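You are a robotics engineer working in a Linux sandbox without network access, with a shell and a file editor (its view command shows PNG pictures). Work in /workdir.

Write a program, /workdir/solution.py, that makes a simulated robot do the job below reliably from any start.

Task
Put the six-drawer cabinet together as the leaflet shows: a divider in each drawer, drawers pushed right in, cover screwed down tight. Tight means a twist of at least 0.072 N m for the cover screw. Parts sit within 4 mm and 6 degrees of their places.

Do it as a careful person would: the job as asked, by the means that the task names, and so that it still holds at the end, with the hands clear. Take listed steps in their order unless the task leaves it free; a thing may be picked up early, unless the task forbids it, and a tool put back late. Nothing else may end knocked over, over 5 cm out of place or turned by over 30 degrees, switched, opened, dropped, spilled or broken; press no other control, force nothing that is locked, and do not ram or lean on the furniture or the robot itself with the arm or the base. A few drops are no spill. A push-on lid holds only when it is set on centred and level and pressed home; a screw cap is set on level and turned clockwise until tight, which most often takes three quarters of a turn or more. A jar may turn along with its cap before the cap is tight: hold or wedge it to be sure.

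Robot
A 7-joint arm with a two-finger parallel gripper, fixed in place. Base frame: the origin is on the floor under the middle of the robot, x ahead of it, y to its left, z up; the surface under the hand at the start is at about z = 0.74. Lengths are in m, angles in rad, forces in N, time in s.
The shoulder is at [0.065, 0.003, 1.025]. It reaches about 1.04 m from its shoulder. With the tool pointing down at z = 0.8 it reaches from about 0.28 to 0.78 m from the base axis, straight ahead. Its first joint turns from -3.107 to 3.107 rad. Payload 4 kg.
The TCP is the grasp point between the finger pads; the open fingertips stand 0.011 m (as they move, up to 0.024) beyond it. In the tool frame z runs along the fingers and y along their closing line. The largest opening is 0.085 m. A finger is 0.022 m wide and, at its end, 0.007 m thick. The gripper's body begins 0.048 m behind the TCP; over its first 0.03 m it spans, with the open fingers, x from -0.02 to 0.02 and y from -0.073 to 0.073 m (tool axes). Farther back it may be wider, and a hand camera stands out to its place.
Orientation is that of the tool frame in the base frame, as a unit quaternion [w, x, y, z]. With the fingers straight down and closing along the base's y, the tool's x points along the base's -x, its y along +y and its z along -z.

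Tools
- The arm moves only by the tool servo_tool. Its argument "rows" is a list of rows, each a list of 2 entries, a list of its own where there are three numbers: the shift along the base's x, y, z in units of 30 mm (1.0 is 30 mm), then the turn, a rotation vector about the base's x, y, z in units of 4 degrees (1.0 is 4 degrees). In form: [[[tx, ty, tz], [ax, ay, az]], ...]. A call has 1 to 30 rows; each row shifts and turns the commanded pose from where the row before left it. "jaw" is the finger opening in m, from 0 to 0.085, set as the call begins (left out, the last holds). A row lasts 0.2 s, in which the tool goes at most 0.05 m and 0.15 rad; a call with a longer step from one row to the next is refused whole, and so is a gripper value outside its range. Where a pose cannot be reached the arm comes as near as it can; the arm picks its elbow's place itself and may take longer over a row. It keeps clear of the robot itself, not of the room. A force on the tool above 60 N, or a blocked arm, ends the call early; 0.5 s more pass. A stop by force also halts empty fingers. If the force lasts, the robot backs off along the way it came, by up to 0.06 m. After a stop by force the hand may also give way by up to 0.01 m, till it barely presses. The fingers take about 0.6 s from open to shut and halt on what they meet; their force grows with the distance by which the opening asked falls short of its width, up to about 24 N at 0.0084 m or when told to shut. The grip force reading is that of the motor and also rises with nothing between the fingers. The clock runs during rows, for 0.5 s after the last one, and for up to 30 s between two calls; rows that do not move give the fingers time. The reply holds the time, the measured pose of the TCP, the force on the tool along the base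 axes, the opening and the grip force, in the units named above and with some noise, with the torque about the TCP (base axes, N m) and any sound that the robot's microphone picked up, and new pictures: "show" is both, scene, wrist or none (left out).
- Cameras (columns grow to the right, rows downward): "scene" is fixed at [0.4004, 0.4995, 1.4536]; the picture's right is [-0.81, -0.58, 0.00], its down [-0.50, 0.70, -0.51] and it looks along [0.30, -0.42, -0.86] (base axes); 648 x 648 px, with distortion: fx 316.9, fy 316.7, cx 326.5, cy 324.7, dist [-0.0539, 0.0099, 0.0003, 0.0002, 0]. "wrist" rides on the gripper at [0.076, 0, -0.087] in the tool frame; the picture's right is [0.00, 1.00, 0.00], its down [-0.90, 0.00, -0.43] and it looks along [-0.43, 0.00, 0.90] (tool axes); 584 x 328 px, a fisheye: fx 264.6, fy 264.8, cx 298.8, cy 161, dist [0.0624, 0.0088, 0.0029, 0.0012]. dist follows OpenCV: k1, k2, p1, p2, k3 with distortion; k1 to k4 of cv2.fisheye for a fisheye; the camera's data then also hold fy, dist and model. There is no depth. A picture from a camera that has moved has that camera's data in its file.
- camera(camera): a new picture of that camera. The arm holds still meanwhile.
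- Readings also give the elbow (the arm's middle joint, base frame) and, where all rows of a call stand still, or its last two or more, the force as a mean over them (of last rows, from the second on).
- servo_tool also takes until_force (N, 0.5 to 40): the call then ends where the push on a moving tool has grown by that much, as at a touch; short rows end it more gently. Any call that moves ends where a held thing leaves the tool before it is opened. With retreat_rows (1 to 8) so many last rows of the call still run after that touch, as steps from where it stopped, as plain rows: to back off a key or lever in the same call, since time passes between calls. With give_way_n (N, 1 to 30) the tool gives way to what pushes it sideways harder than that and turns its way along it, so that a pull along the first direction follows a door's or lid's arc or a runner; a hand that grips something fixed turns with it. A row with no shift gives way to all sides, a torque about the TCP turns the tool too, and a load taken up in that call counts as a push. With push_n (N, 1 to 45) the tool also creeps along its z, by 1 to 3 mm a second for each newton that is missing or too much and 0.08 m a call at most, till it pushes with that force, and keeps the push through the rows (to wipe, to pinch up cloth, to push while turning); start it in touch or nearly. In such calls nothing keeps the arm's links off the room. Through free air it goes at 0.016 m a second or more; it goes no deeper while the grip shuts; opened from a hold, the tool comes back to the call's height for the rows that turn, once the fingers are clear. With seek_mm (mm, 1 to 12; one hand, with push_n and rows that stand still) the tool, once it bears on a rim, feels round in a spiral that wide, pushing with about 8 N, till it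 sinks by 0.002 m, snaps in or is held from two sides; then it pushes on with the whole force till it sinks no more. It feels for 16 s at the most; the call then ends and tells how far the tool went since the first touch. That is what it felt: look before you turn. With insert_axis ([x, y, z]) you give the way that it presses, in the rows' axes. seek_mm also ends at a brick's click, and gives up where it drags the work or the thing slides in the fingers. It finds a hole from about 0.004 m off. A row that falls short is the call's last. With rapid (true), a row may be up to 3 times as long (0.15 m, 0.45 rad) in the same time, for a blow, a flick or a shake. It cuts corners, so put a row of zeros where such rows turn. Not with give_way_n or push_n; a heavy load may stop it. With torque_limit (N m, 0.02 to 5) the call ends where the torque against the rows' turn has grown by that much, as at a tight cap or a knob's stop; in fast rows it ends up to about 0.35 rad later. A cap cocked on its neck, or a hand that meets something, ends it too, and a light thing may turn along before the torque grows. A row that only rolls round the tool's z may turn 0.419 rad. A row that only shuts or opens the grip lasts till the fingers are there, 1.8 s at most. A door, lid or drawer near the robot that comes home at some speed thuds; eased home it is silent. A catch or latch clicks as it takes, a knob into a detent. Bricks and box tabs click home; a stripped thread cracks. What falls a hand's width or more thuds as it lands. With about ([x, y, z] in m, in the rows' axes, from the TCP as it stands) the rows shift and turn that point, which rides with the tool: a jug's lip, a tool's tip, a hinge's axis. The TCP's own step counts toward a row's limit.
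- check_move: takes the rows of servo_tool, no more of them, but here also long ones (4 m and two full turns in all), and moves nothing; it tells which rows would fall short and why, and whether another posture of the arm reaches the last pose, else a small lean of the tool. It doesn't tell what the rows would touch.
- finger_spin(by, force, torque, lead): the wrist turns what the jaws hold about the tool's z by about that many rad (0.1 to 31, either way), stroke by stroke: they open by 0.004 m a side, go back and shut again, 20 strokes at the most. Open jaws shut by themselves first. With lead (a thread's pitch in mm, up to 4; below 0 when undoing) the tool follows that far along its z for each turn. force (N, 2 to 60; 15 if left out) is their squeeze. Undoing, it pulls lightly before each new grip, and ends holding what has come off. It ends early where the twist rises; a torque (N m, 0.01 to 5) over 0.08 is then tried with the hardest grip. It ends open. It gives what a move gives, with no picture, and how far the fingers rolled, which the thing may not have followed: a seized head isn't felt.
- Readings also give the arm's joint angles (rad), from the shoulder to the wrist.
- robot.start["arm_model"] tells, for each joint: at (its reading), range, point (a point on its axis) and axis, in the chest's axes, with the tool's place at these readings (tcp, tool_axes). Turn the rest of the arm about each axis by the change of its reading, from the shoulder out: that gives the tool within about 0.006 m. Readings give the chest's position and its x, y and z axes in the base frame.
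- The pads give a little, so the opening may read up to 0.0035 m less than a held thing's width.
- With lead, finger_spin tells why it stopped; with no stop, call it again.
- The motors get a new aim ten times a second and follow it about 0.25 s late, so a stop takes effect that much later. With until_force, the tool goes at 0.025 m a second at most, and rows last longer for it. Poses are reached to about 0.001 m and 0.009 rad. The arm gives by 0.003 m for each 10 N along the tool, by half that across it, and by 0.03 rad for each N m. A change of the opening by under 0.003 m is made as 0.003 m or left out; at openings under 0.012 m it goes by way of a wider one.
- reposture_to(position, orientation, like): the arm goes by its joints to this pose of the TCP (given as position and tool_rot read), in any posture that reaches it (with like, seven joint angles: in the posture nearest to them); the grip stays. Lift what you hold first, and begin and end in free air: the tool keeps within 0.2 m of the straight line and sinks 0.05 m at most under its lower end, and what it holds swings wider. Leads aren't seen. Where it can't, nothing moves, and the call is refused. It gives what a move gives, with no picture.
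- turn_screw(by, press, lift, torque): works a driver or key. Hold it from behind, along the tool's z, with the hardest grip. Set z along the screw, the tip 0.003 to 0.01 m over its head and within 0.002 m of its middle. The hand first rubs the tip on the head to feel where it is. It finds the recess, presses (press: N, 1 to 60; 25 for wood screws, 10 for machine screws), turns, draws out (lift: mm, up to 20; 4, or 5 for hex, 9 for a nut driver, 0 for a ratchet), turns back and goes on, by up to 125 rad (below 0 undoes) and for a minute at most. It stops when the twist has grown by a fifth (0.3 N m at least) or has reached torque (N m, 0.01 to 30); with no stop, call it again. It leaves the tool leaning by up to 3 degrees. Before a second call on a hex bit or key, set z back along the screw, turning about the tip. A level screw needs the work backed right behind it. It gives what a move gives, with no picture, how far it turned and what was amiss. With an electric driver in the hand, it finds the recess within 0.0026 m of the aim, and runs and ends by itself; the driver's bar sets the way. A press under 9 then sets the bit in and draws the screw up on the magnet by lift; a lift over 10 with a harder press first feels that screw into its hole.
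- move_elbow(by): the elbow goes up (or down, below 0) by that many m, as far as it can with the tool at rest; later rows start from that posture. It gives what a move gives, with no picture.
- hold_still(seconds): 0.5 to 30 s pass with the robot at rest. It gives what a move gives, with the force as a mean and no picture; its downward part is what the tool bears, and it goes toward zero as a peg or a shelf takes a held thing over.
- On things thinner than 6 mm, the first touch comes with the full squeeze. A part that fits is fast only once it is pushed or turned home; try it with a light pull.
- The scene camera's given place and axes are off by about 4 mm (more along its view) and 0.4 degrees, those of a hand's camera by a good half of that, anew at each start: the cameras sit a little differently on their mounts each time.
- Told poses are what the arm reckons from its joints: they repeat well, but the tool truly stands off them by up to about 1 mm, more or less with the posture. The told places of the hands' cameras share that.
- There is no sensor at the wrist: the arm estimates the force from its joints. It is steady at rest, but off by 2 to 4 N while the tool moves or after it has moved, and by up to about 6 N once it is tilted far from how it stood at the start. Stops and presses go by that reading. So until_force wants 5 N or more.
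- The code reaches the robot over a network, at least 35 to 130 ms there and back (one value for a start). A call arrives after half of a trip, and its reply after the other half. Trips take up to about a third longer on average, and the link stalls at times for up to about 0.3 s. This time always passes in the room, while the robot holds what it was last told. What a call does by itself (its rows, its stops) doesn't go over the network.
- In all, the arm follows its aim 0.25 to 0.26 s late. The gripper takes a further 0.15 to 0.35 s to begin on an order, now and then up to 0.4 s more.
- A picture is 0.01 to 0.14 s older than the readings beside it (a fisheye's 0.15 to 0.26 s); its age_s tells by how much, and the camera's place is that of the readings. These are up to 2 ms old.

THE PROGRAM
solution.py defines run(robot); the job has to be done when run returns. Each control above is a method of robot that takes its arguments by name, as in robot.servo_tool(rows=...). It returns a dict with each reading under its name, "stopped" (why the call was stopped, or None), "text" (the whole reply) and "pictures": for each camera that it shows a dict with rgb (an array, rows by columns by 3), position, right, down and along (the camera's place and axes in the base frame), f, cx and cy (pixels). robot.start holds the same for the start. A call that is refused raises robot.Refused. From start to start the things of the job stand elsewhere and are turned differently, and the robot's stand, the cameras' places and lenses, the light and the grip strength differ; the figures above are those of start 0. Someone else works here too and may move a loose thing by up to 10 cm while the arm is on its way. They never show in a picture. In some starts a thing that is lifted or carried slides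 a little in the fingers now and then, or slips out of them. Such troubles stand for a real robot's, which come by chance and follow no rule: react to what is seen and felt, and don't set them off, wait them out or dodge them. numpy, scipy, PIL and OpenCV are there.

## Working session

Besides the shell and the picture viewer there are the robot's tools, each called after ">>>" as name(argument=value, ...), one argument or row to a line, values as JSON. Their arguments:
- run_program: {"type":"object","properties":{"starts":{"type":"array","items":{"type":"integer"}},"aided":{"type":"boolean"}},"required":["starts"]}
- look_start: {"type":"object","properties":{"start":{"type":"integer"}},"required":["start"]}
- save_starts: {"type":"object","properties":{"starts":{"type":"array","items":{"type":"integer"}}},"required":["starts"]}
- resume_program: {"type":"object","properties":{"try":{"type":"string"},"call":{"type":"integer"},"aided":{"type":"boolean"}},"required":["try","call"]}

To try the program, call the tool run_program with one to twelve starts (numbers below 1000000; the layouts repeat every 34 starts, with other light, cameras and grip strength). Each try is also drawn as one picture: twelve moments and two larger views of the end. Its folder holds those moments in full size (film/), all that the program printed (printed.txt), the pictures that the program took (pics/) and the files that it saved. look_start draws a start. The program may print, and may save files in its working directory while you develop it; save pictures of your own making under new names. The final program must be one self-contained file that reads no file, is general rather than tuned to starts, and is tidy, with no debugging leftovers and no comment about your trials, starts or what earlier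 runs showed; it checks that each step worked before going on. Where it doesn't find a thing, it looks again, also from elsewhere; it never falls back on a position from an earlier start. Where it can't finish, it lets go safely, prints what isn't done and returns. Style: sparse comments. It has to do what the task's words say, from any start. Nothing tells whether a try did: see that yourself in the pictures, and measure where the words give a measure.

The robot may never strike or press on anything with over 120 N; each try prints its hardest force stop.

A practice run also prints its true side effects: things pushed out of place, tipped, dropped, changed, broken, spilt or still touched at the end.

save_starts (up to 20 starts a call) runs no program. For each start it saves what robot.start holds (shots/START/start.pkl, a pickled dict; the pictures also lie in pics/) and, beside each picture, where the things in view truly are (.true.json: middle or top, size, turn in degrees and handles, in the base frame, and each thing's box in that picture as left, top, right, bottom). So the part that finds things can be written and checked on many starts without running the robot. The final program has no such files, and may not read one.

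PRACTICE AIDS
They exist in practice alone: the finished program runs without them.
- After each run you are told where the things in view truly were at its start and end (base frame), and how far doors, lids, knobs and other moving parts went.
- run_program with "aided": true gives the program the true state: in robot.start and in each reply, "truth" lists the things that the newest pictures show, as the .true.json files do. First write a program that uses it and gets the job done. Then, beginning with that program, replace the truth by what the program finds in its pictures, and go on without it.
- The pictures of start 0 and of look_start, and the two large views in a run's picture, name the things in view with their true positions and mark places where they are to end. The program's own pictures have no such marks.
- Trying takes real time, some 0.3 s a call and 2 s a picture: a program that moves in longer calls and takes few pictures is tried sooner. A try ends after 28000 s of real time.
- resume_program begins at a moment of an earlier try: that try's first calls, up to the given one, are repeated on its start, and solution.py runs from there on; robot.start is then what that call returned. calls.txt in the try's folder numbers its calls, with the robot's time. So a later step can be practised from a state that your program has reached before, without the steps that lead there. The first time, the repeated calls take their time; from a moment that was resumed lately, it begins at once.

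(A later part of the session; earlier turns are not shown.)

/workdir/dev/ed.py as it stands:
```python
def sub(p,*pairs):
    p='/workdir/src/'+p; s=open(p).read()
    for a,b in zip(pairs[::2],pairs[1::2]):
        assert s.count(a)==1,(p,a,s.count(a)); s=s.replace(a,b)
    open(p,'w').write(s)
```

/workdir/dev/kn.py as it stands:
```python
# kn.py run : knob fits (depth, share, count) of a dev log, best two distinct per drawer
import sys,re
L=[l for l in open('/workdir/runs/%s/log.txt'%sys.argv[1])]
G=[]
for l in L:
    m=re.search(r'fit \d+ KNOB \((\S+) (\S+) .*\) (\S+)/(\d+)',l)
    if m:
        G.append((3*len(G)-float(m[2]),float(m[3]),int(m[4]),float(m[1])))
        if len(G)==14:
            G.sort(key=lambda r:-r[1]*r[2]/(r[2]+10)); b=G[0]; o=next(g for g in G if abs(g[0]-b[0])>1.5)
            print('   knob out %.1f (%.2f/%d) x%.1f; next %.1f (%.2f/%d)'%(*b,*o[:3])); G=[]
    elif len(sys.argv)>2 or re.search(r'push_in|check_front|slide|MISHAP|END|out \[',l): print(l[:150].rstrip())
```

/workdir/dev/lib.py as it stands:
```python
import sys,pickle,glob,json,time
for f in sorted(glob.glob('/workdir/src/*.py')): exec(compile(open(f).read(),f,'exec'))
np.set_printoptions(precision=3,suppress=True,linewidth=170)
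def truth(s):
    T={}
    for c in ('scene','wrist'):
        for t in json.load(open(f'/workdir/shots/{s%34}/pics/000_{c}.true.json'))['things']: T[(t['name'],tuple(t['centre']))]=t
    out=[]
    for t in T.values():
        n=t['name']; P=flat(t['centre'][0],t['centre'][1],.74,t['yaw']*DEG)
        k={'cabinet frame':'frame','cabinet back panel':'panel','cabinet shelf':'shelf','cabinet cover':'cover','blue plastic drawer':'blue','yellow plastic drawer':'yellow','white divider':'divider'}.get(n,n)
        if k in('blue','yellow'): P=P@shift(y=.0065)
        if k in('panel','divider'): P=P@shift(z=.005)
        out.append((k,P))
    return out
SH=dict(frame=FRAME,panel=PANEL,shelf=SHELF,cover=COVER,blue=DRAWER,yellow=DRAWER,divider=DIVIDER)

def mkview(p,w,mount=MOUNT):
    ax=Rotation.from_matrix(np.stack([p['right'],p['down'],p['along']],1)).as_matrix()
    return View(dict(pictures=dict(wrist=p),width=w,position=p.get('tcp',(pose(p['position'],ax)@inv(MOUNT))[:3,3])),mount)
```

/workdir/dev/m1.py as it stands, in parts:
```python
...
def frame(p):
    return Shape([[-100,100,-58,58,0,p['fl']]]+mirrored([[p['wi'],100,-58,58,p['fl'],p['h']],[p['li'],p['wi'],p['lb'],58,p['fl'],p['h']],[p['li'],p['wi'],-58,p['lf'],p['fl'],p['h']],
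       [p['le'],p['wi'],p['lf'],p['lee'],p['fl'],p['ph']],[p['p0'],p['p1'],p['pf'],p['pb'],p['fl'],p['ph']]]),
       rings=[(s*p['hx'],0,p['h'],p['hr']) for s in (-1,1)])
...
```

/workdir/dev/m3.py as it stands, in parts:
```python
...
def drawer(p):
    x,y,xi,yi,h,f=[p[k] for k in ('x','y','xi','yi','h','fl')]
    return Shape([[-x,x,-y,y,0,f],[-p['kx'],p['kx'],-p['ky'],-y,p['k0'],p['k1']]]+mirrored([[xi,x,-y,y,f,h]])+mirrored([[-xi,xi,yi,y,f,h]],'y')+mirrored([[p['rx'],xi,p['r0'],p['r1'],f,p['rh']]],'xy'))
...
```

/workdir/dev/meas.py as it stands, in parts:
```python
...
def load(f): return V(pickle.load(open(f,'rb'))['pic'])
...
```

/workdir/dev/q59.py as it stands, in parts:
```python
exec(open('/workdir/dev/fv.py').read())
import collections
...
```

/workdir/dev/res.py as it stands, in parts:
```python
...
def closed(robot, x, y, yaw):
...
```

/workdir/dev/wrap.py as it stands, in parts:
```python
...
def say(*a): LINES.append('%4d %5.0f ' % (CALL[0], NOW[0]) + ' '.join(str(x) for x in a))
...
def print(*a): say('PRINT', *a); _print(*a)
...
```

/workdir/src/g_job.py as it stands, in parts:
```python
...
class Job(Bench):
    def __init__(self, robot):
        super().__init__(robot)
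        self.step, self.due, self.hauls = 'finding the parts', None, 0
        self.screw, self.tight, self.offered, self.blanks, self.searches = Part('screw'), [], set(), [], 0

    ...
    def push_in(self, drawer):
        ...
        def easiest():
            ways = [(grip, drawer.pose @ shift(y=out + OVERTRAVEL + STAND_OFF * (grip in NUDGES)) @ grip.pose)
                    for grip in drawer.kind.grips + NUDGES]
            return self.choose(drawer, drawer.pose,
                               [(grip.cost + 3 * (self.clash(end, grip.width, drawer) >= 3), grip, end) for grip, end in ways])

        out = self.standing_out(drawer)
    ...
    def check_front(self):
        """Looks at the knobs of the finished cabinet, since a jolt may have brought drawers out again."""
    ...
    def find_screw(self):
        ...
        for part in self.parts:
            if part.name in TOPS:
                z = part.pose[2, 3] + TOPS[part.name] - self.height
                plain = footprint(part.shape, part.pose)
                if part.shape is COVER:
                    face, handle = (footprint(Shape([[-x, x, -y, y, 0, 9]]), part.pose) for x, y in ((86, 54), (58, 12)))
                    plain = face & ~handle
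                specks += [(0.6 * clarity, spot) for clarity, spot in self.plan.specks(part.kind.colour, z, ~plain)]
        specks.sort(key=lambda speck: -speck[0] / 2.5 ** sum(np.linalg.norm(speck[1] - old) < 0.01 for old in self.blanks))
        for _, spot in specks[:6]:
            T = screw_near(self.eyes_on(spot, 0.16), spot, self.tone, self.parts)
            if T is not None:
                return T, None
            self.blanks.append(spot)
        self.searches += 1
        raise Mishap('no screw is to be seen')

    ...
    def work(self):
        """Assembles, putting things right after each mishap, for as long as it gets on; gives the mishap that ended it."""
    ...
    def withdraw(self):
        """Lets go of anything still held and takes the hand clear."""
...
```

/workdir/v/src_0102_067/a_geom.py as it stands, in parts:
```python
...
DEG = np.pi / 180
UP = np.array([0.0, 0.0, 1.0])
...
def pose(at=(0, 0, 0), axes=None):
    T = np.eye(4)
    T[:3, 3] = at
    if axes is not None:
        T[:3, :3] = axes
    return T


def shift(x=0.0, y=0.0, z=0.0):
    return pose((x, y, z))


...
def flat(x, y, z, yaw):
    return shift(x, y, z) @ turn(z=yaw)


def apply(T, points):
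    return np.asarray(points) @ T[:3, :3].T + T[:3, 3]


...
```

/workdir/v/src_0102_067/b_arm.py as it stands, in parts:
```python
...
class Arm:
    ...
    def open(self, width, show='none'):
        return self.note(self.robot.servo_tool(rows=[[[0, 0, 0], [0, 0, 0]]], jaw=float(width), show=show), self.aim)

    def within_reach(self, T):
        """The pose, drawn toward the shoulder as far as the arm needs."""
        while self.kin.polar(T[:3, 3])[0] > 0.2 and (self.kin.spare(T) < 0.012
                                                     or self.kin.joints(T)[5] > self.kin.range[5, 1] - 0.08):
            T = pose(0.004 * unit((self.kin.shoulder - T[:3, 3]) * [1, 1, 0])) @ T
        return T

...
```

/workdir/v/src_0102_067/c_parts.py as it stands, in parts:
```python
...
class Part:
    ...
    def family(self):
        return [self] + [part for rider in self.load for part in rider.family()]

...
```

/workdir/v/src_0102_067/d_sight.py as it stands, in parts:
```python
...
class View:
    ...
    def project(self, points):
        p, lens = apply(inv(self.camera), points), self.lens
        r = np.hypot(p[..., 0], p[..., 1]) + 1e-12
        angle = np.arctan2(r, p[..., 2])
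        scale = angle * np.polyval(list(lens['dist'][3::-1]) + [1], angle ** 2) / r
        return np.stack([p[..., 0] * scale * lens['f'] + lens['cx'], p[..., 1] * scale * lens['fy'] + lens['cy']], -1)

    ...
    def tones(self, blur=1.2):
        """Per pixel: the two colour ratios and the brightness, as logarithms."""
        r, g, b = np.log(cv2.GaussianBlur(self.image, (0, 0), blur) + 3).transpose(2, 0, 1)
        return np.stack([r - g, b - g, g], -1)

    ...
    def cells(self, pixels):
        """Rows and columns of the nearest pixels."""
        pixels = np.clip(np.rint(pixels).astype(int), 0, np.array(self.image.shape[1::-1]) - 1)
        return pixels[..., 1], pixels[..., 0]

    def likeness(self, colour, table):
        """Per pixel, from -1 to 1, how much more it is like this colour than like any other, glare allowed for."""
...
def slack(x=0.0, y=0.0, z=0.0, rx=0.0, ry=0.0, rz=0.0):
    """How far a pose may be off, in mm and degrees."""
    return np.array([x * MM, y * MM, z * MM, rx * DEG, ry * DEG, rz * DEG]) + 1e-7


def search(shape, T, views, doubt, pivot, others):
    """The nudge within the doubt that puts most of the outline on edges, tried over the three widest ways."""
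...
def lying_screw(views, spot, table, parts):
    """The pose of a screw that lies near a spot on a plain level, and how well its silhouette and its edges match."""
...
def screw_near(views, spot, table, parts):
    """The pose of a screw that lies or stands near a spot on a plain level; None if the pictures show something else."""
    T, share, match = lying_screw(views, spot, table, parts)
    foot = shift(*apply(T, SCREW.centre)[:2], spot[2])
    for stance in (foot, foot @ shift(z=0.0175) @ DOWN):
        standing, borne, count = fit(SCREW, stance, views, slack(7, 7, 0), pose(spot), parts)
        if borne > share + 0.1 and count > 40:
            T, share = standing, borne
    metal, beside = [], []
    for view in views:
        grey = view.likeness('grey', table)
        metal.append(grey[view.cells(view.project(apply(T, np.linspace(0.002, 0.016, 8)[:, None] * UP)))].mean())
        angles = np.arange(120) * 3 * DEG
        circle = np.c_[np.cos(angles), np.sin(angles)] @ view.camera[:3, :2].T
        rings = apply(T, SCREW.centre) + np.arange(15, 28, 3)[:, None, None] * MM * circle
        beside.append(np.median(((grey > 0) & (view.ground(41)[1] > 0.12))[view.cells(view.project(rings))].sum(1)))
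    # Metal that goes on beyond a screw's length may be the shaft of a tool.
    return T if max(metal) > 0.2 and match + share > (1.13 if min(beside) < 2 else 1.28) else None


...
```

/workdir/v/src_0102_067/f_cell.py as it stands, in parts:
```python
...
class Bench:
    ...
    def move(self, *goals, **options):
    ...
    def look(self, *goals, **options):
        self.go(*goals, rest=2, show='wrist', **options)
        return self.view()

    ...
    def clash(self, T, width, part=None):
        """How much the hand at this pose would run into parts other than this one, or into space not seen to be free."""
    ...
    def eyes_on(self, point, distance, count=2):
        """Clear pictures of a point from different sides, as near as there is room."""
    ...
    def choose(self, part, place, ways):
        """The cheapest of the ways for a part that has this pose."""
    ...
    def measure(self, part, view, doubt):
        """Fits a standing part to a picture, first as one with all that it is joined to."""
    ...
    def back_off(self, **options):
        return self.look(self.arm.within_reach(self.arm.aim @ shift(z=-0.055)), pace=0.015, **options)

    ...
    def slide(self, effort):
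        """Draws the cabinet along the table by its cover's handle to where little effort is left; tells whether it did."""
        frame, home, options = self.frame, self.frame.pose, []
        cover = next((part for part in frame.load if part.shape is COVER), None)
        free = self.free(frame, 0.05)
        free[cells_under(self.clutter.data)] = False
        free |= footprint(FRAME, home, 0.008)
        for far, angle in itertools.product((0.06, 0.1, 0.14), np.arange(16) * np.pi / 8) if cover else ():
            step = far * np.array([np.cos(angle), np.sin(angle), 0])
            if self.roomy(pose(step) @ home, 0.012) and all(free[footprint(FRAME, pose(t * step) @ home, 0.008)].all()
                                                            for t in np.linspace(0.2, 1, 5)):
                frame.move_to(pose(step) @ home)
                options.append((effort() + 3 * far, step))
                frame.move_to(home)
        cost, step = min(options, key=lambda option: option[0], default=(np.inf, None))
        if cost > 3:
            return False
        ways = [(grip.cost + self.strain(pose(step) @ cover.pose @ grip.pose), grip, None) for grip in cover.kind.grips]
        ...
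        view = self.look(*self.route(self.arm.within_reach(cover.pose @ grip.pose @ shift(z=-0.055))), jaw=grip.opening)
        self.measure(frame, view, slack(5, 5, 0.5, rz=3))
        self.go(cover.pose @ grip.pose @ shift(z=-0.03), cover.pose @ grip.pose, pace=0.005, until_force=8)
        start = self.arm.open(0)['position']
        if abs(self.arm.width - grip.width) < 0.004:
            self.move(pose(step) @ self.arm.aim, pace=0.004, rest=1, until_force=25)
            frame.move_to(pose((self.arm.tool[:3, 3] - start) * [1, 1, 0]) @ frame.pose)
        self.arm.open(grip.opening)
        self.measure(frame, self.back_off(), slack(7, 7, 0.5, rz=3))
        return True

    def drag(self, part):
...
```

```bash
cd /workdir && cat > dev/t90.py <<'E'
# all 'lying' candidates of dev logs, re-scored
import sys; exec(open('/workdir/dev/lib.py').read())
L=pickle.load(open('/workdir/runs/068_start69/log.pkl','rb'))
snap=[e for e in L if e[0]=='snap'][0][2]
print(snap.keys())
V={e[1]:mkview(e[2],e[3],snap['mount']) for e in L if e[0]=='view'}
tone=snap['tone']
parts=[]
P=Part('frame'); P.pose=flat(0.572,-0.049,0.74,88*DEG); parts=[P]
C=Part('cover'); C.pose=P.pose@shift(z=0.086); parts.append(C)
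for a,b,spot in [(58,60,(0.6773,0.025)),(54,56,(0.6123,0.1151)),(62,64,(0.4899,-0.4947)),(66,68,(0.5219,-0.3316))]:
    views=[V[a],V[b]]; spot=np.r_[spot,snap['height']]
    T,share,match=lying_screw(views,spot,tone,parts)
    for view in views:
        grey=view.likeness('grey',tone); c=view.cells(view.project(apply(T,np.linspace(0.002,0.016,8)[:,None]*UP)))
        print(a,round(share,2),round(match,2),grey[c].round(1),(view.tones(0.8)-tone)[c].mean(0))
E
python dev/t90.py; grep -h "lying \[" runs/*/log.txt | wc -l; ls dev
```

```text
dict_keys(['mount', 'height', 'tone', 'worked', 'room', 'clutter', 'tight', 'parts'])
1118
base.py
base2.py
c1.py
c2.py
c3.py
c4.py
c5.py
c6.py
calls.py
cam.py
e1.py
e2.py
e3.py
ed.py
ends.py
endv.py
feat.pkl
fix0.pkl
fix1.pkl
fix2.pkl
fv.py
grid.py
kin.py
kn.py
lib.py
low.py
lv.py
ly.py
m1.py
m10.py
m11.py
m12.py
m13.py
m14.py
m15.py
m16.py
m17.py
m18.py
m19.py
m2.py
m20.py
m21.py
m22.py
m23.py
m3.py
m4.py
m5.py
m6.py
m7.py
m8.py
m9.py
meas.py
mk.py
mk2.py
mont.py
off.py
pl.py
pn.py
pv.py
q1.py
q10.py
q11.py
q12.py
q13.py
q14.py
q15.py
q16.py
q17.py
q18.py
q19.py
q2.py
q20.py
q21.py
q22.py
q23.py
q24.py
q25.py
q26.py
q27.py
q28.py
q29.py
q3.py
q30.py
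q4.py
q40.py
q41.py
q42.py
q43.py
q44.py
q45.py
q46.py
q47.py
q48.py
q49.py
q5.py
q50.py
q51.py
q52.py
q53.py
q54.py
q55.py
q56.py
q57.py
q58.py
q59.py
q6.py
q60.py
q61.py
q62.py
q7.py
q8.py
q9.py
r.sh
rel.py
res.py
s.sh
sc.py
screws.pkl
st13.py
t90.py
tab.py
tab2.py
tl.py
up.py
vw.py
wrap.py
zz.pyTraceback (most recent call last):
  File "/workdir/dev/t90.py", line 6, in <module>
    V={e[1]:mkview(e[2],e[3],snap['mount']) for e in L if e[0]=='view'}
            ~~~~~~^^^^^^^^^^^^^^^^^^^^^^^^^
  File "<string>", line 20, in mkview
  File "/workdir/src/d_sight.py", line 17, in __init__
    self.image = picture['rgb'].astype(np.float32)
                 ~~~~~~~^^^^^^^
KeyError: 'rgb'
```

```bash
cd /workdir && grep -n "'view'" dev/wrap.py dev/*.py | head -5 | cut -c1-260; python - <<'E'
import pickle
L=pickle.load(open('/workdir/runs/068_start69/log.pkl','rb'))
e=[e for e in L if e[0]=='view'][0]; print(e[2].keys())
E
cat dev/base.py | head -40 | cut -c1-220
```

```text
dev/wrap.py:36:    LOG.append(('view', s.call, dict({a: b for a, b in picture.items() if a != 'rgb'}, tcp=reply['position']), s.width))
dev/fv.py:7:    LOG=pickle.load(open(d+'/log.pkl','rb')); PIC={e[1]:(e[2],e[3],d) for e in LOG if e[0]=='view'}
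dev/t90.py:6:V={e[1]:mkview(e[2],e[3],snap['mount']) for e in L if e[0]=='view'}
dev/wrap.py:36:    LOG.append(('view', s.call, dict({a: b for a, b in picture.items() if a != 'rgb'}, tcp=reply['position']), s.width))
dict_keys(['position', 'right', 'down', 'along', 'f', 'cx', 'cy', 'fy', 'dist', 'model', 'age_s', 'call', 'tcp'])
import numpy as np, cv2, pickle
from scipy.spatial.transform import Rotation as Rot

def q2R(q):
    return Rot.from_quat([q[1], q[2], q[3], q[0]]).as_matrix()
def R2q(R):
    x, y, z, w = Rot.from_matrix(R).as_quat()
    return [w, x, y, z]
def Rz(a):
    c, s = np.cos(a), np.sin(a)
    return np.array([[c, -s, 0], [s, c, 0], [0, 0, 1.]])
def Ry(a):
    c, s = np.cos(a), np.sin(a)
    return np.array([[c, 0, s], [0, 1, 0], [-s, 0, c]])
def Rx(a):
    c, s = np.cos(a), np.sin(a)
    return np.array([[1, 0, 0], [0, c, -s], [0, s, c]])
DOWN = np.diag([-1., 1, -1])
CAM_P = np.array([0.076, 0, -0.087])
CAM_TILT = np.arctan2(0.43, 0.903)

class Arm:
    def __init__(s, robot):
        s.r = robot; s.last = robot.start
        s.p = np.array(robot.start['position']); s.R = q2R(robot.start['tool_rot'])
        s.n = 0
    def go(s, p, R=None, step=0.04, turn=0.13, **kw):
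        R = s.R if R is None else R
        p = np.array(p, float)
        d = p - s.p; w = Rot.from_matrix(R @ s.R.T).as_rotvec()
        n = max(1, int(np.ceil(max(np.linalg.norm(d) / step, np.linalg.norm(w) / turn))))
        row = [list(d / n / 0.03), list(np.degrees(w) / n / 4)]
        while n > 0:
            k = min(n, 30); n -= k
            s.last = s.r.servo_tool(rows=[row] * k, **kw)
        s.p, s.R = p, R
        print('go', np.round(p, 4), '->', s.last['position'], s.last['stopped'], s.last['joint angles'], s.last['force'])
        return s.last
    def look_from(s, cam, target, yaw=0):
        cam = np.array(cam, float); d = np.array(target) - cam
```

```bash
cd /workdir && sed -n 1,22p dev/fv.py | cut -c1-240; python - <<'E'
import pickle
L=pickle.load(open('/workdir/runs/068_start69/log.pkl','rb'))
print([(e[1],e[2]['call']) for e in L if e[0]=='view'][-10:])
E
```

```text
# fv.py run scale cols box(x0,y0,x1,y1|auto|full) idx...   overlay logged fits (cN = plain picture of call N)
exec(open('/workdir/dev/lib.py').read())
def load(run):
    global LOG,PIC
    import os
    d=glob.glob(f'/workdir/runs/*{run}')[-1] if not os.path.isdir(run) else run
    LOG=pickle.load(open(d+'/log.pkl','rb')); PIC={e[1]:(e[2],e[3],d) for e in LOG if e[0]=='view'}
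def view(call,cam=None,mount=MOUNT):
    p,w,d=PIC[call]; p=dict(p); f=sorted(glob.glob(d+'/pics/*_wrist.png'),key=lambda x:int(x.split('/')[-1].split('_')[0])); calls=sorted(PIC)
    best=[x for x in f if np.allclose(json.load(open(x[:-3]+'json'))['position'],p['position'],atol=6e-5)] if len(f)!=len(calls)+1 else [f[calls.index(call)+1]]
    p['rgb']=cv2.imread(best[0])[:,:,::-1].copy(); v=mkview(p,w,mount); v.call=call
    if cam is not None: v.camera=cam
    return v
class O:
    def __init__(s,n,T): s.shape=globals()[n]; s.pose=T
def args(i):
    _,call,n,T,vs,doubt,pivot,oth,r=LOG[i]
    if isinstance(n,str): sh=globals()[n]
    else: sh=copy.copy(FRAME); sh.boxes,sh.points,sh.tangents=n
    return sh,T,[view(*v) for v in vs],doubt,pivot,[O(*o) for o in oth],r
def draw(v,items,box,sc,text='',others=()):
    x0,y0,x1,y1=box; im=v.image[y0:y1,x0:x1,::-1]; im=(im/np.percentile(im,99))**0.7
[(52, 52), (54, 54), (56, 56), (58, 58), (60, 60), (62, 62), (64, 64), (66, 66), (68, 68), (70, 70)]
```

```bash
cd /workdir && cat > dev/t90.py <<'E'
# candidates of a dev log, re-scored
src=open('/workdir/dev/fv.py').read(); exec(src[:src.index('def draw')])
load('068_start69')
snap=[e for e in LOG if e[0]=='snap'][0][2]
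tone=snap['tone']
P=Part('frame'); P.pose=flat(0.572,-0.049,0.74,88*DEG); parts=[P]
C=Part('cover'); C.pose=P.pose@shift(z=0.086); parts.append(C)
for a,b,spot in [(58,60,(0.6773,0.025)),(54,56,(0.6123,0.1151)),(62,64,(0.4899,-0.4947)),(66,68,(0.5219,-0.3316))]:
    views=[view(k,None,snap['mount']) for k in (a,b)]; spot=np.r_[spot,snap['height']]
    T,share,match=lying_screw(views,spot,tone,parts)
    for v in views:
        grey=v.likeness('grey',tone); c=v.cells(v.project(apply(T,np.linspace(0.002,0.016,8)[:,None]*UP)))
        print(a,round(share,2),round(match,2),grey[c].round(1),(v.tones(0.8)-tone)[c].mean(0))
E
python dev/t90.py; python - <<'E'
import glob,re,numpy as np
rows=[]
for f in sorted(glob.glob('/workdir/runs/*/log.txt')):
    if int(f.split('/')[3][:3])<36: continue
    for l in open(f):
        m=re.search(r'lying \[(\S+), (\S+)\] (\S+) (\S+) (\S+)',l)
        if m: rows.append((f.split('/')[3],float(m[1]),float(m[2]),float(m[4]),float(m[5])))
s=np.array([r[3]+r[4] for r in rows]); print(len(s), np.histogram(s,np.arange(0.5,2,0.1)))
print([(r[0],r[1],r[2],r[3],r[4]) for r in rows if 1.13<r[3]+r[4]<1.4])
E
```

```text
58 0.66 0.82 [-1.  -1.   0.3 -1.  -1.   1.   1.  -0.1] [-0.037  0.097 -0.981]
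58 0.66 0.82 [ 1.  -0.3 -1.  -1.  -1.   0.3  1.   1. ] [-0.032  0.096 -0.849]
54 0.45 0.73 [-1. -1. -1. -1. -1. -1. -1. -1.] [ 0.015 -0.018 -0.725]
54 0.45 0.73 [-1. -1. -1. -1. -1. -1. -1. -1.] [ 0.031 -0.047 -0.768]
62 0.29 0.71 [-1.  -0.9 -1.  -1.  -1.  -1.  -1.  -1. ] [ 0.002  0.022 -0.283]
62 0.29 0.71 [-1. -1. -1. -1. -1. -1. -1. -1.] [ 0.008  0.002 -0.127]
66 0.39 0.74 [-1. -1. -1. -1. -1. -1. -1. -1.] [ 0.058 -0.088 -1.302]
66 0.39 0.74 [-1. -1. -1. -1. -1. -1. -1. -1.] [ 0.103 -0.149 -1.429]
331 (array([ 1,  1,  9, 12, 16, 21, 31, 17, 25, 71, 82, 41,  4,  0]), array([0.5, 0.6, 0.7, 0.8, 0.9, 1. , 1.1, 1.2, 1.3, 1.4, 1.5, 1.6, 1.7,
       1.8, 1.9]))
[('043_start26', 0.6714, 0.161, 0.56, 0.76), ('043_start26', 0.6355, -0.4407, 0.41, 0.75), ('043_start26', 0.4537, 0.4417, 0.49, 0.68), ('043_start26', 0.6282, 0.3169, 0.59, 0.65), ('043_start26', 0.5873, 0.1277, 0.4, 0.74), ('043_start26', 0.56, -0.3912, 0.48, 0.72), ('043_start26', 0.5812, -0.0273, 0.61, 0.73), ('043_start26', 0.6045, 0.2179, 0.49, 0.68), ('043_start26', 0.4009, 0.2438, 0.43, 0.74), ('043_start26', 0.5364, 0.2521, 0.52, 0.71), ('043_start26', 0.4705, 0.2177, 0.55, 0.65), ('043_start26', 0.6349, -0.4422, 0.42, 0.72), ('043_start26', 0.6031, -0.4213, 0.53, 0.64), ('043_start26', 0.5636, 0.2045, 0.48, 0.68), ('043_start26', 0.5977, 0.5303, 0.46, 0.75), ('043_start26', 0.3698, 0.4604, 0.46, 0.68), ('043_start26', 0.5423, 0.2037, 0.56, 0.59), ('043_start30', 0.721, 0.1957, 0.55, 0.84), ('043_start30', 0.7908, 0.3094, 0.48, 0.76), ('043_start30', 0.7923, 0.3093, 0.6, 0.72), ('043_start30', 0.7383, 0.2703, 0.55, 0.73), ('043_start30', 0.7228, 0.1794, 0.49, 0.78), ('043_start30', 0.66, 0.1847, 0.5, 0.78), ('044_start10', 0.7574, 0.0829, 0.59, 0.79), ('044_start33', 0.792, 0.169, 0.49, 0.75), ('044_start33',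 0.7533, -0.385, 0.45, 0.68), ('044_start33', 0.4163, -0.049, 0.49, 0.81), ('044_start33', 0.4161, -0.0483, 0.67, 0.71), ('044_start55', 0.7333, -0.4212, 0.44, 0.74), ('046_start108', 0.7374, 0.1244, 0.53, 0.85), ('046_start108', 0.7406, 0.1085, 0.55, 0.78), ('046_start109', 0.6441, -0.5439, 0.42, 0.75), ('046_start109', 0.7468, 0.0686, 0.55, 0.82), ('046_start109', 0.6419, -0.5443, 0.47, 0.75), ('046_start110', 0.614, -0.3493, 0.49, 0.77), ('046_start110', 0.7853, 0.1099, 0.53, 0.79), ('046_start110', 0.7597, 0.0961, 0.49, 0.76), ('046_start110', 0.7505, 0.1008, 0.63, 0.64), ('046_start110', 0.7595, 0.096, 0.48, 0.76), ('046_start110', 0.7593, 0.0964, 0.55, 0.82), ('046_start118', 0.7446, 0.1867, 0.57, 0.76), ('046_start118', 0.7435, 0.1879, 0.61, 0.74), ('046_start118', 0.7188, 0.0125, 0.58, 0.81), ('046_start118', 0.7181, 0.0113, 0.52, 0.87), ('046_start118', 0.6265, -0.3182, 0.5, 0.77), ('046_start118', 0.7194, 0.0114, 0.53, 0.83), ('046_start118', 0.7186, 0.0121, 0.57, 0.81), ('046_start118', 0.7007, 0.1091, 0.6, 0.77), ('046_start126', 0.5975, -0.3465, 0.43, 0.76), ('046_start126', 0.7218, 0.3458, 0.55, 0.83), ('047_start112', 0.6049, -0.4299, 0.43, 0.73), ('047_start112', 0.7574, 0.0824, 0.59, 0.77), ('047_start113', 0.6718, -0.4641, 0.45, 0.68), ('047_start118', 0.7446, 0.1863, 0.59, 0.7), ('047_start121', 0.7748, 0.1806, 0.56, 0.79), ('047_start124', 0.7471, 0.2259, 0.57, 0.77), ('065_start64', 0.6391, 0.1721, 0.58, 0.81), ('066_start66', 0.64, 0.0476, 0.53, 0.82), ('068_start69', 0.6123, 0.1151, 0.42, 0.73), ('068_start69', 0.5219, -0.3316, 0.41, 0.74)]
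```

```bash
cd /workdir && cat dev/ed.py && python - <<'E'
exec(open('/workdir/dev/ed.py').read())
sub('d_sight.py',
"""    # Metal that goes on beyond a screw's length may be the shaft of a tool.
    return T if max(metal) > 0.2 and match + share > (1.13 if min(beside) < 2 else 1.28) else None
""",
"""    # In shadow a screw hardly looks like metal; metal that goes on beyond its length may be the shaft of a tool.
    needed = np.interp(max(metal), (-1, 0.15, 0.2), (1.42, 1.25, 1.13))
    return T if match + share > max(needed, 1.28 * (min(beside) >= 2)) else None
""")
sub('f_cell.py',
'''        """Draws the cabinet along the table by its cover's handle to where little effort is left; tells whether it did."""''',
'''        """Draws the cabinet by its handle to where little effort is left: lengthwise, lest the drawers run out."""''',
"""        for far, angle in itertools.product((0.06, 0.1, 0.14), np.arange(16) * np.pi / 8) if cover else ():
            step = far * np.array([np.cos(angle), np.sin(angle), 0])
""",
"""        for far, way in itertools.product((0.05, 0.08, 0.11), (-1, 1)) if cover else ():
            step = far * way * home[:3, 0]
""",
"""        self.measure(frame, self.back_off(), slack(7, 7, 0.5, rz=3))
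        return True
""",
"""        # The arm lags under the drag, and catches up as it rises.
        self.move(self.arm.within_reach(self.arm.aim @ shift(z=-0.055)), pace=0.015)
        self.measure(frame, self.look(), slack(7, 7, 0.5, rz=3))
        return True
""")
sub('g_job.py',
"""            T = screw_near(self.eyes_on(spot, 0.16), spot, self.tone, self.parts)
            if T is not None:
                return T, None
            self.blanks.append(spot)
""",
"""            self.tried.append(spot)
            T = screw_near(self.eyes_on(spot, 0.16), spot, self.tone, self.parts)
            if T is not None:
                return T, None
""",
"for old in self.blanks))","for old in self.tried))",
"self.offered, self.blanks, self.searches","self.offered, self.tried, self.searches",
"""            return self.choose(drawer, drawer.pose,
                               [(grip.cost + 3 * (self.clash(end, grip.width, drawer) >= 3), grip, end) for grip, end in ways])
""",
"""            ways = [(grip.cost + 3 * (self.clash(end, grip.width, drawer) >= 3), grip, end) for grip, end in ways]
            return self.choose(drawer, drawer.pose, ways)
""")
E
cat > dev/m24.py <<'E'
def MAIN(robot):
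    J, C, holes, put = closed(robot, 0.571, -0.048, 87)
    J.move(shift(z=0.03) @ J.arm.aim, pace=0.008)
    J.tight = [put(Part('screw'), C, shift(-0.094, 0, 0.007) @ shift(z=-0.0135))]
    J.parts = J.frame.family(); J.searches = 0
    def tr(): return [(t['name'][:12], np.round(np.array(t['centre']) * 1e3).tolist()) for t in TRUTH[0] if 'frame' in t['name'] or 'cover' in t['name'] or 'drawer' in t['name']]
    say('end', J.work())
    say(tr())
    x0 = J.frame.pose[:3, 3].copy()
    say('slide', J.slide(lambda: 30 * abs(np.linalg.norm(J.frame.pose[:3, 3] - x0) - 0.08)), J.frame.pose[:3, 3], tr())
    J.check_front(); J.withdraw()
E
python dev/mk2.py 69 dev/m24.py && V=0 ./build.sh dev dev/res.py && awk 'length>125' src/*.py | wc -l; grep -n "blanks" src/*.py dev/wrap.py | cut -c1-120
```

```text
def sub(p,*pairs):
    p='/workdir/src/'+p; s=open(p).read()
    for a,b in zip(pairs[::2],pairs[1::2]):
        assert s.count(a)==1,(p,a,s.count(a)); s=s.replace(a,b)
    open(p,'w').write(s)
2441 solution.py
0
```

>>> resume_program(
  try="067_start69",
  call=491,
  aided=true,
)

```text
start 69: the program ran to its end; ended at 2942 s after 369 calls; force stops 0; side effects: none; picture: runs/069_start69/film.png
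truly, at the start (base frame, m): cabinet frame middle [0.571, -0.048, 0.786], turned 87.0 degrees; cabinet back panel middle [0.5, -0.283, 0.78], turned -92.0 degrees; cabinet shelf middle [0.632, -0.304, 0.758], turned -58.0 degrees; blue plastic drawer middle [0.42, 0.225, 0.756], turned -84.0 degrees; white divider middle [0.378, 0.138, 0.758], turned -92.0 degrees; blue plastic drawer middle [0.418, 0.411, 0.756], turned -57.0 degrees; white divider middle [0.412, 0.137, 0.758], turned -92.0 degrees; blue plastic drawer middle [0.572, 0.297, 0.756], turned -96.0 degrees; white divider middle [0.446, 0.136, 0.758], turned -92.0 degrees; yellow plastic drawer middle [0.403, 0.301, 0.756], turned -92.0 degrees; white divider middle [0.48, 0.135, 0.758], turned -92.0 degrees; yellow plastic drawer middle [0.569, 0.218, 0.756], turned -90.0 degrees; white divider middle [0.514, 0.134, 0.758], turned -92.0 degrees; yellow plastic drawer middle [0.597, 0.446, 0.756], turned 100.0 degrees; white divider middle [0.548, 0.133, 0.758], turned -92.0 degrees; cabinet cover middle [0.377, -0.164, 0.762], turned -107.0 degrees
truly, at the end (base frame, m): cabinet frame middle [0.572, -0.048, 0.786], turned 88.0 degrees; cabinet back panel middle [0.52, -0.046, 0.791], turned -92.0 degrees; yellow plastic drawer middle [0.579, -0.05, 0.81], turned 88.0 degrees; yellow plastic drawer middle [0.577, -0.107, 0.81], turned 88.0 degrees; yellow plastic drawer middle [0.581, 0.007, 0.81], turned 88.0 degrees; cabinet cover middle [0.572, -0.048, 0.848], turned -92.0 degrees; cover screw middle [0.568, -0.142, 0.827], turned -39.0 degrees; cover screw middle [0.576, 0.046, 0.827], turned -21.0 degrees; slotted divider block middle [0.483, 0.135, 0.747], turned -92.0 degrees; leaflet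 middle [0.85, -0.002, 0.873], turned -94.0 degrees; slotted panel block middle [0.5, -0.283, 0.75], turned -92.0 degrees
```

```bash
cd /workdir; python dev/kn.py 069_start69 all | grep -v " fit " | cut -c1-200 | head -150
```

```text
   1  1323 recover
  16  1369 calibrate (-0.7 -0.5 -1.4 | -0.0 -0.2 -0.0) 0.7396
  16  1369    facing None 0.45
  16  1369 found frame 0.57(572,-49,88) rack 0.67(462,135,-92) stand 0.70(500,-283,88)
  16  1369 screw_in cover
  16  1369 screw_in cover
  16  1369 find_screw
  31  1417 found frame 0.69(572,-47,88) rack 0.84(462,137,-92) stand 0.78(501,-282,88)
  31  1417 specks table [(5.1, 0.484, -0.51), (4.4, 0.528, -0.222), (4.0, 0.676, 0.026), (3.5, 0.528, -0.342), (3.3, 0.612, 0.114), (3.0, 0.484, -0.35
  31  1417 specks teal [(2.7, 0.576, -0.11)]
  31  1417 specks wood [(4.3, 0.376, 0.114), (3.8, 0.364, 0.17), (3.8, 0.412, 0.166), (3.6, 0.38, 0.17), (3.5, 0.48, 0.166), (3.5, 0.444, 0.166)]
  31  1417 specks wood [(2.7, 0.492, -0.21), (2.5, 0.5, -0.274), (2.5, 0.5, -0.242), (2.3, 0.5, -0.314), (2.0, 0.52, -0.214), (1.9, 0.488, -0.346)]
  34  1438    lying [0.4707, -0.5137] -135 0.26 0.62
  37  1454    lying [0.5233, -0.2359] 87 0.43 0.66
  41  1474    lying [0.6769, 0.0247] -161 0.57 0.82
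  41  1474 fetch screw
  41  1474 transfer screw 0 w8 c0.30 (0, 1)
  41  1474 take screw w8 c0.30 (0, 1)
  43  1516    lying [0.6779, 0.0259] -169 0.55 0.87
  43  1516   MISHAP in take the screw has come to lie awkwardly
  43  1516 recover
  44  1518 screw_in cover
  44  1518 screw_in cover
  44  1518 find_screw
  59  1561 found frame 0.65(572,-48,88) rack 0.81(461,137,-92) stand 0.84(501,-282,88)
  59  1561 specks table [(5.7, 0.484, -0.51), (4.8, 0.676, 0.026), (4.0, 0.496, -0.506), (3.3, 0.528, -0.218), (3.2, 0.612, 0.11), (3.0, 0.556, -0.502
  59  1561 specks teal []
  59  1561 specks wood [(3.9, 0.444, 0.166), (3.7, 0.412, 0.162), (3.7, 0.608, 0.138), (3.6, 0.48, 0.166), (3.4, 0.376, 0.118), (3.4, 0.476, 0.114)]
  59  1561 specks wood [(3.7, 0.492, -0.21), (2.6, 0.5, -0.27), (2.5, 0.524, -0.214), (2.5, 0.5, -0.254), (2.5, 0.5, -0.238), (2.3, 0.5, -0.294)]
  62  1581    lying [0.4903, -0.4949] 25 0.29 0.68
  66  1601    lying [0.6113, 0.1108] -90 0.39 0.77
  70  1621    lying [0.5633, -0.4955] -164 0.49 0.7
  74  1641    lying [0.5261, -0.2863] 84 0.31 0.68
  78  1659    lying [0.5226, -0.3201] 84 0.29 0.72
  82  1679    lying [0.5213, -0.3319] 87 0.36 0.71
  82  1679   MISHAP in find_screw no screw is to be seen
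  82  1679 recover
  94  1707 found frame 0.69(572,-48,88) rack 0.87(462,136,-92) stand 0.85(501,-282,88)
  94  1707 screw_in cover
  94  1707 screw_in cover
  94  1707 find_screw
 108  1751 found frame 0.70(572,-47,88) rack 0.83(462,137,-92) stand 0.78(501,-282,88)
 121  1814 specks table [(5.6, 0.672, 0.026), (5.1, 0.48, -0.51), (5.1, 0.612, 0.126), (4.8, 0.612, 0.15), (3.5, 0.528, -0.342), (3.2, 0.556, -0.498)]
 121  1814 specks teal []
 121  1814 specks wood [(4.6, 0.444, 0.118), (4.2, 0.444, 0.13), (4.1, 0.412, 0.166), (4.0, 0.376, 0.17), (3.8, 0.376, 0.114), (3.8, 0.476, 0.166)]
 121  1814 specks wood [(2.9, 0.5, -0.258), (2.8, 0.5, -0.242), (2.5, 0.5, -0.222), (2.2, 0.524, -0.218), (1.8, 0.496, -0.314)]
 125  1839    lying [0.6122, 0.1115] 82 0.35 0.74
 129  1859    lying [0.6111, 0.152] -86 0.3 0.61
 132  1876    lying [0.4755, -0.3439] 83 0.33 0.72
 135  1892    lying [0.4444, 0.1188] 86 0.38 0.72
 139  1912    lying [0.5273, -0.2586] -87 0.31 0.67
 142  1928    lying [0.4445, 0.1193] 86 0.36 0.73
 142  1928   MISHAP in find_screw no screw is to be seen
 142  1928 recover
 155  1959 found frame 0.64(572,-47,88) rack 0.82(462,137,-92) stand 0.81(501,-282,88)
 155  1959 screw_in cover
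 155  1959 screw_in cover
 155  1959 find_screw
 169  2003 found frame 0.61(572,-47,88) rack 0.82(462,136,-92) stand 0.77(501,-282,88)
 182  2066 specks table [(5.3, 0.48, -0.51), (5.2, 0.612, 0.114), (5.1, 0.672, 0.026), (4.9, 0.612, 0.134), (3.2, 0.552, -0.502), (2.8, 0.528, -0.218)
 182  2066 specks teal []
 182  2066 specks wood [(4.5, 0.444, 0.162), (4.5, 0.412, 0.166), (4.3, 0.376, 0.11), (4.2, 0.444, 0.118), (4.2, 0.444, 0.13), (3.9, 0.512, 0.166)]
 182  2066 specks wood [(2.9, 0.5, -0.25), (2.8, 0.524, -0.214), (2.5, 0.5, -0.226), (2.5, 0.5, -0.214), (2.2, 0.52, -0.346), (2.0, 0.496, -0.31)]
 186  2091    lying [0.4454, 0.1596] 89 0.39 0.68
 190  2111    lying [0.4115, 0.1623] 89 0.39 0.69
 194  2131    lying [0.3764, 0.1201] 88 0.41 0.7
 198  2152    lying [0.5951, 0.0993] -175 0.4 0.68
 202  2171    lying [0.5134, 0.1587] 90 0.4 0.66
 206  2191    lying [0.4708, 0.1666] 6 0.31 0.74
 206  2191   MISHAP in find_screw no screw is to be seen
 206  2191 recover
 218  2220 found frame 0.68(573,-47,88) rack 0.83(462,137,-92) stand 0.80(501,-282,88)
 218  2220 screw_in cover
 218  2220 screw_in cover
 218  2220 find_screw
 233  2265 found frame 0.63(572,-47,88) rack 0.81(462,137,-92) stand 0.84(501,-282,88)
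 246  2328 specks table [(5.7, 0.612, 0.118), (5.6, 0.676, 0.026), (5.1, 0.484, -0.51), (4.8, 0.612, 0.146), (3.6, 0.552, -0.502), (2.9, 0.528, -0.218
 246  2328 specks teal []
 246  2328 specks wood [(5.5, 0.476, 0.166), (4.3, 0.444, 0.118), (4.2, 0.444, 0.162), (4.0, 0.444, 0.13), (3.9, 0.548, 0.106), (3.7, 0.412, 0.162)]
 246  2328 specks wood [(3.2, 0.524, -0.218), (2.9, 0.5, -0.258), (2.5, 0.5, -0.222), (2.1, 0.496, -0.31)]
 250  2354    lying [0.5463, 0.121] -89 0.38 0.64
 254  2374    lying [0.5354, -0.4929] -158 0.32 0.71
 258  2397    lying [0.6773, 0.0251] -161 0.56 0.79
 258  2397 fetch screw
 258  2397 transfer screw 0 w8 c0.09 (0, 0)
 258  2397 take screw w8 c0.09 (0, 0)
 259  2432    lying [0.6744, 0.0262] -170 0.51 0.87
 263  2438    settle 1.35 -> 0.22 in 1
 267  2443 set_down
 270  2451 release
 272  2454    lying [0.6609, -0.2499] -126 0.69 0.87
 272  2454 fetch screw
 272  2454 transfer screw 0 w9 c0.09 (180, 0)
 272  2454 take screw w9 c0.09 (180, 0)
 274  2468    lying [0.6614, -0.2505] -125 0.68 0.85
 277  2473    settle 0.33 -> 0.33 in 0
 279  2475   touch row 4: z24.0
 281  2478 set_down
 284  2484 release
 286  2487    lying [0.6793, -0.2496] -131 0.57 0.87
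 286  2487 take screw w8 c0.72 None
 288  2498    lying [0.6808, -0.2502] -127 0.78 0.8
 291  2502    settle 0.10 -> 0.10 in 0
 294  2506 feel_in cover
 297  2515   touch row 10 z126.1
 299  2517    settle 0.19 -> 0.19 in 0
 301  2521 release cover
 303  2523 tighten screw cover
 305  2533 head 7.9
 307  2536    settle 0.22 -> 0.22 in 0
 309  2598   ! finger_spin z118  fingers rolled: 14.992|strokes: 6
 313  2615 head 5.7
 316  2619    settle 0.94 -> 0.19 in 1
 318  2686   ! finger_spin z116  fingers rolled: 14.992|strokes: 6
 322  2704 head 4.1
 329  2711    settle 0.70 -> 0.27 in 5
 331  2781   ! finger_spin z117  fingers rolled: 14.992|strokes: 6
 335  2799 head 3.1
 341  2805    settle 0.97 -> 0.31 in 4
 343  2844   ! finger_spin z117  fingers rolled: 6.999|strokes: 4
 347  2858 head 3.2
 359  2869    settle 0.86 -> 0.78 in 10
 361  2910   ! finger_spin z117  fingers rolled: 6.999|strokes: 4
 362  2911 check_front
   knob out -0.1 (0.74/75) x-0.8; next 3.8 (0.52/75)
   knob out 0.1 (0.81/78) x-0.9; next 4.1 (0.41/78)
   knob out 0.3 (0.70/80) x-1.1; next 4.4 (0.44/80)
   knob out -0.1 (0.82/74) x0.1; next 3.2 (0.51/73)
   knob out -0.1 (0.82/77) x-0.6; next 3.3 (0.50/77)
   knob out 0.1 (0.71/79) x-0.3; next 3.4 (0.38/79)
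 365  2921 end None
 365  2921 [('cabinet fram', [572.0, -48.0, 786.0]), ('blue plastic', [581.0, 8.0, 772.0]), ('blue plastic', [577.0, -105.0, 772.0]), ('blue plastic',
 365  2921 slide
 365  2921 slide False [ 0.57164267 -0.04843012  0.73834837] [('cabinet fram', [572.0, -48.0, 786.0]), ('blue plastic', [581.0, 8.0, 772.0]), ('blue p
 365  2921 check_front
   knob out 0.2 (0.78/78) x0.0; next 9.1 (0.40/77)
   knob out 0.4 (0.71/76) x0.0; next 7.9 (0.40/76)
   knob out 0.0 (0.76/75) x-0.0; next 3.4 (0.50/75)
   knob out -0.1 (0.82/74) x0.0; next 7.3 (0.35/73)
   knob out -0.1 (0.77/77) x-0.1; next 2.8 (0.47/76)
   knob out 0.0 (0.76/75) x0.1; next 2.8 (0.43/75)
 369  2942 cpu 230 MB 281
```

```bash
cd /workdir && grep -n "self.tried" src/g_job.py && python - <<'E'
exec(open('/workdir/dev/ed.py').read())
sub('g_job.py',
"""        specks.sort(key=lambda speck: -speck[0] / 2.5 ** sum(np.linalg.norm(speck[1] - old) < 0.01 for old in self.tried))
""",
"""        specks.sort(key=lambda speck: -speck[0] * np.prod([faith for old, faith in self.tried
                                                           if np.linalg.norm(speck[1] - old) < 0.01]))
""",
"""            self.tried.append(spot)
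            T = screw_near(self.eyes_on(spot, 0.16), spot, self.tone, self.parts)
""",
"""            T = screw_near(self.eyes_on(spot, 0.16), spot, self.tone, self.parts)
            self.tried.append((spot, 0.4 if T is None else 0.9))
""")
E
./build.sh final && awk 'length>125' solution.py | wc -l && python -c "
import ast;ast.parse(open('/workdir/solution.py').read())
import numpy as np
specks=[(4.0,np.array([0,0,0.])),(3.0,np.array([1,0,0.]))]
for tried in ([],[(np.zeros(3),.4)],[(np.zeros(3),.9)]):
    print([s[0] for s in sorted(specks,key=lambda speck: -speck[0] * np.prod([faith for old, faith in tried if np.linalg.norm(speck[1] - old) < 0.01]))])
"; python -m pyflakes solution.py 2>&1 | head; grep -n -i "say(\|truth\|open(.*['\"]r\|pickle\|debug" solution.py | head; grep -n "def find_screw" -A36 solution.py; cp solution.py v/final_070.py; rm -rf v/src_0103_070; cp -r src v/src_0103_070
```

```text
9:        self.screw, self.tight, self.offered, self.tried, self.searches = Part('screw'), [], set(), [], 0
206:        specks.sort(key=lambda speck: -speck[0] / 2.5 ** sum(np.linalg.norm(speck[1] - old) < 0.01 for old in self.tried))
208:            self.tried.append(spot)
2263 solution.py
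0
[4.0, 3.0]
[3.0, 4.0]
[4.0, 3.0]
python3.13: No module named pyflakes
2075:    def find_screw(self):
2076-        """The pose of a loose screw and its holder: one that stands in the rack, or else one that lies somewhere."""
2077-        for rack in self.named('rack'):
2078-            views = self.eyes_on(apply(rack.pose, (0, 0.127, 0.02)), 0.18)
2079-            self.measure(rack, views[-1], slack(5, 5, 0.5, rz=3))
2080-            for x in (-0.018, 0.018):
2081-                T, share = screw_in_hole(views, rack.pose @ shift(x, 0.127, 0.0062))
2082-                top = apply(T, [(0.002 * np.cos(a), 0.002 * np.sin(a), 0.0175) for a in range(6)])
2083-                if share > 0.35 and np.mean([view.colours(top, self.tone) != COLOURS.index('wood') for view in views]) > 0.7:
2084-                    return T, rack
2085-        self.survey()
2086-        if self.searches:
2087-            # It may lie where the cabinet hides the table from afar.
2088-            sides = apply(self.frame.pose, [(0.12, 0, 0), (0, 0.08, 0), (-0.12, 0, 0), (0, -0.08, 0)])
2089-            self.plan = Plan(sum((self.eyes_on(side, 0.3) for side in sides), self.plan.views), self.height, self.tone)
2090-        taken = np.any([footprint(part.shape, part.pose, 0.003) for part in self.parts], 0)
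2091-        specks = self.plan.specks('table', 0, taken | ~self.workplace(0.16))
2092-        for part in self.parts:
2093-            if part.name in TOPS:
2094-                z = part.pose[2, 3] + TOPS[part.name] - self.height
2095-                plain = footprint(part.shape, part.pose)
2096-                if part.shape is COVER:
2097-                    face, handle = (footprint(Shape([[-x, x, -y, y, 0, 9]]), part.pose) for x, y in ((86, 54), (58, 12)))
2098-                    plain = face & ~handle
2099-                specks += [(0.6 * clarity, spot) for clarity, spot in self.plan.specks(part.kind.colour, z, ~plain)]
2100-        specks.sort(key=lambda speck: -speck[0] * np.prod([faith for old, faith in self.tried
2101-                                                           if np.linalg.norm(speck[1] - old) < 0.01]))
2102-        for _, spot in specks[:6]:
2103-            T = screw_near(self.eyes_on(spot, 0.16), spot, self.tone, self.parts)
2104-            self.tried.append((spot, 0.4 if T is None else 0.9))
2105-            if T is not None:
2106-                return T, None
2107-        self.searches += 1
2108-        raise Mishap('no screw is to be seen')
2109-
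2110-    def feel_in(self, cover, seat):
2111-        """Taps the held screw on the cover till its tip sinks into the hole."""
```

```bash
cd /workdir && cmp solution.py v/final_070.py && echo same
```

```text
same
```

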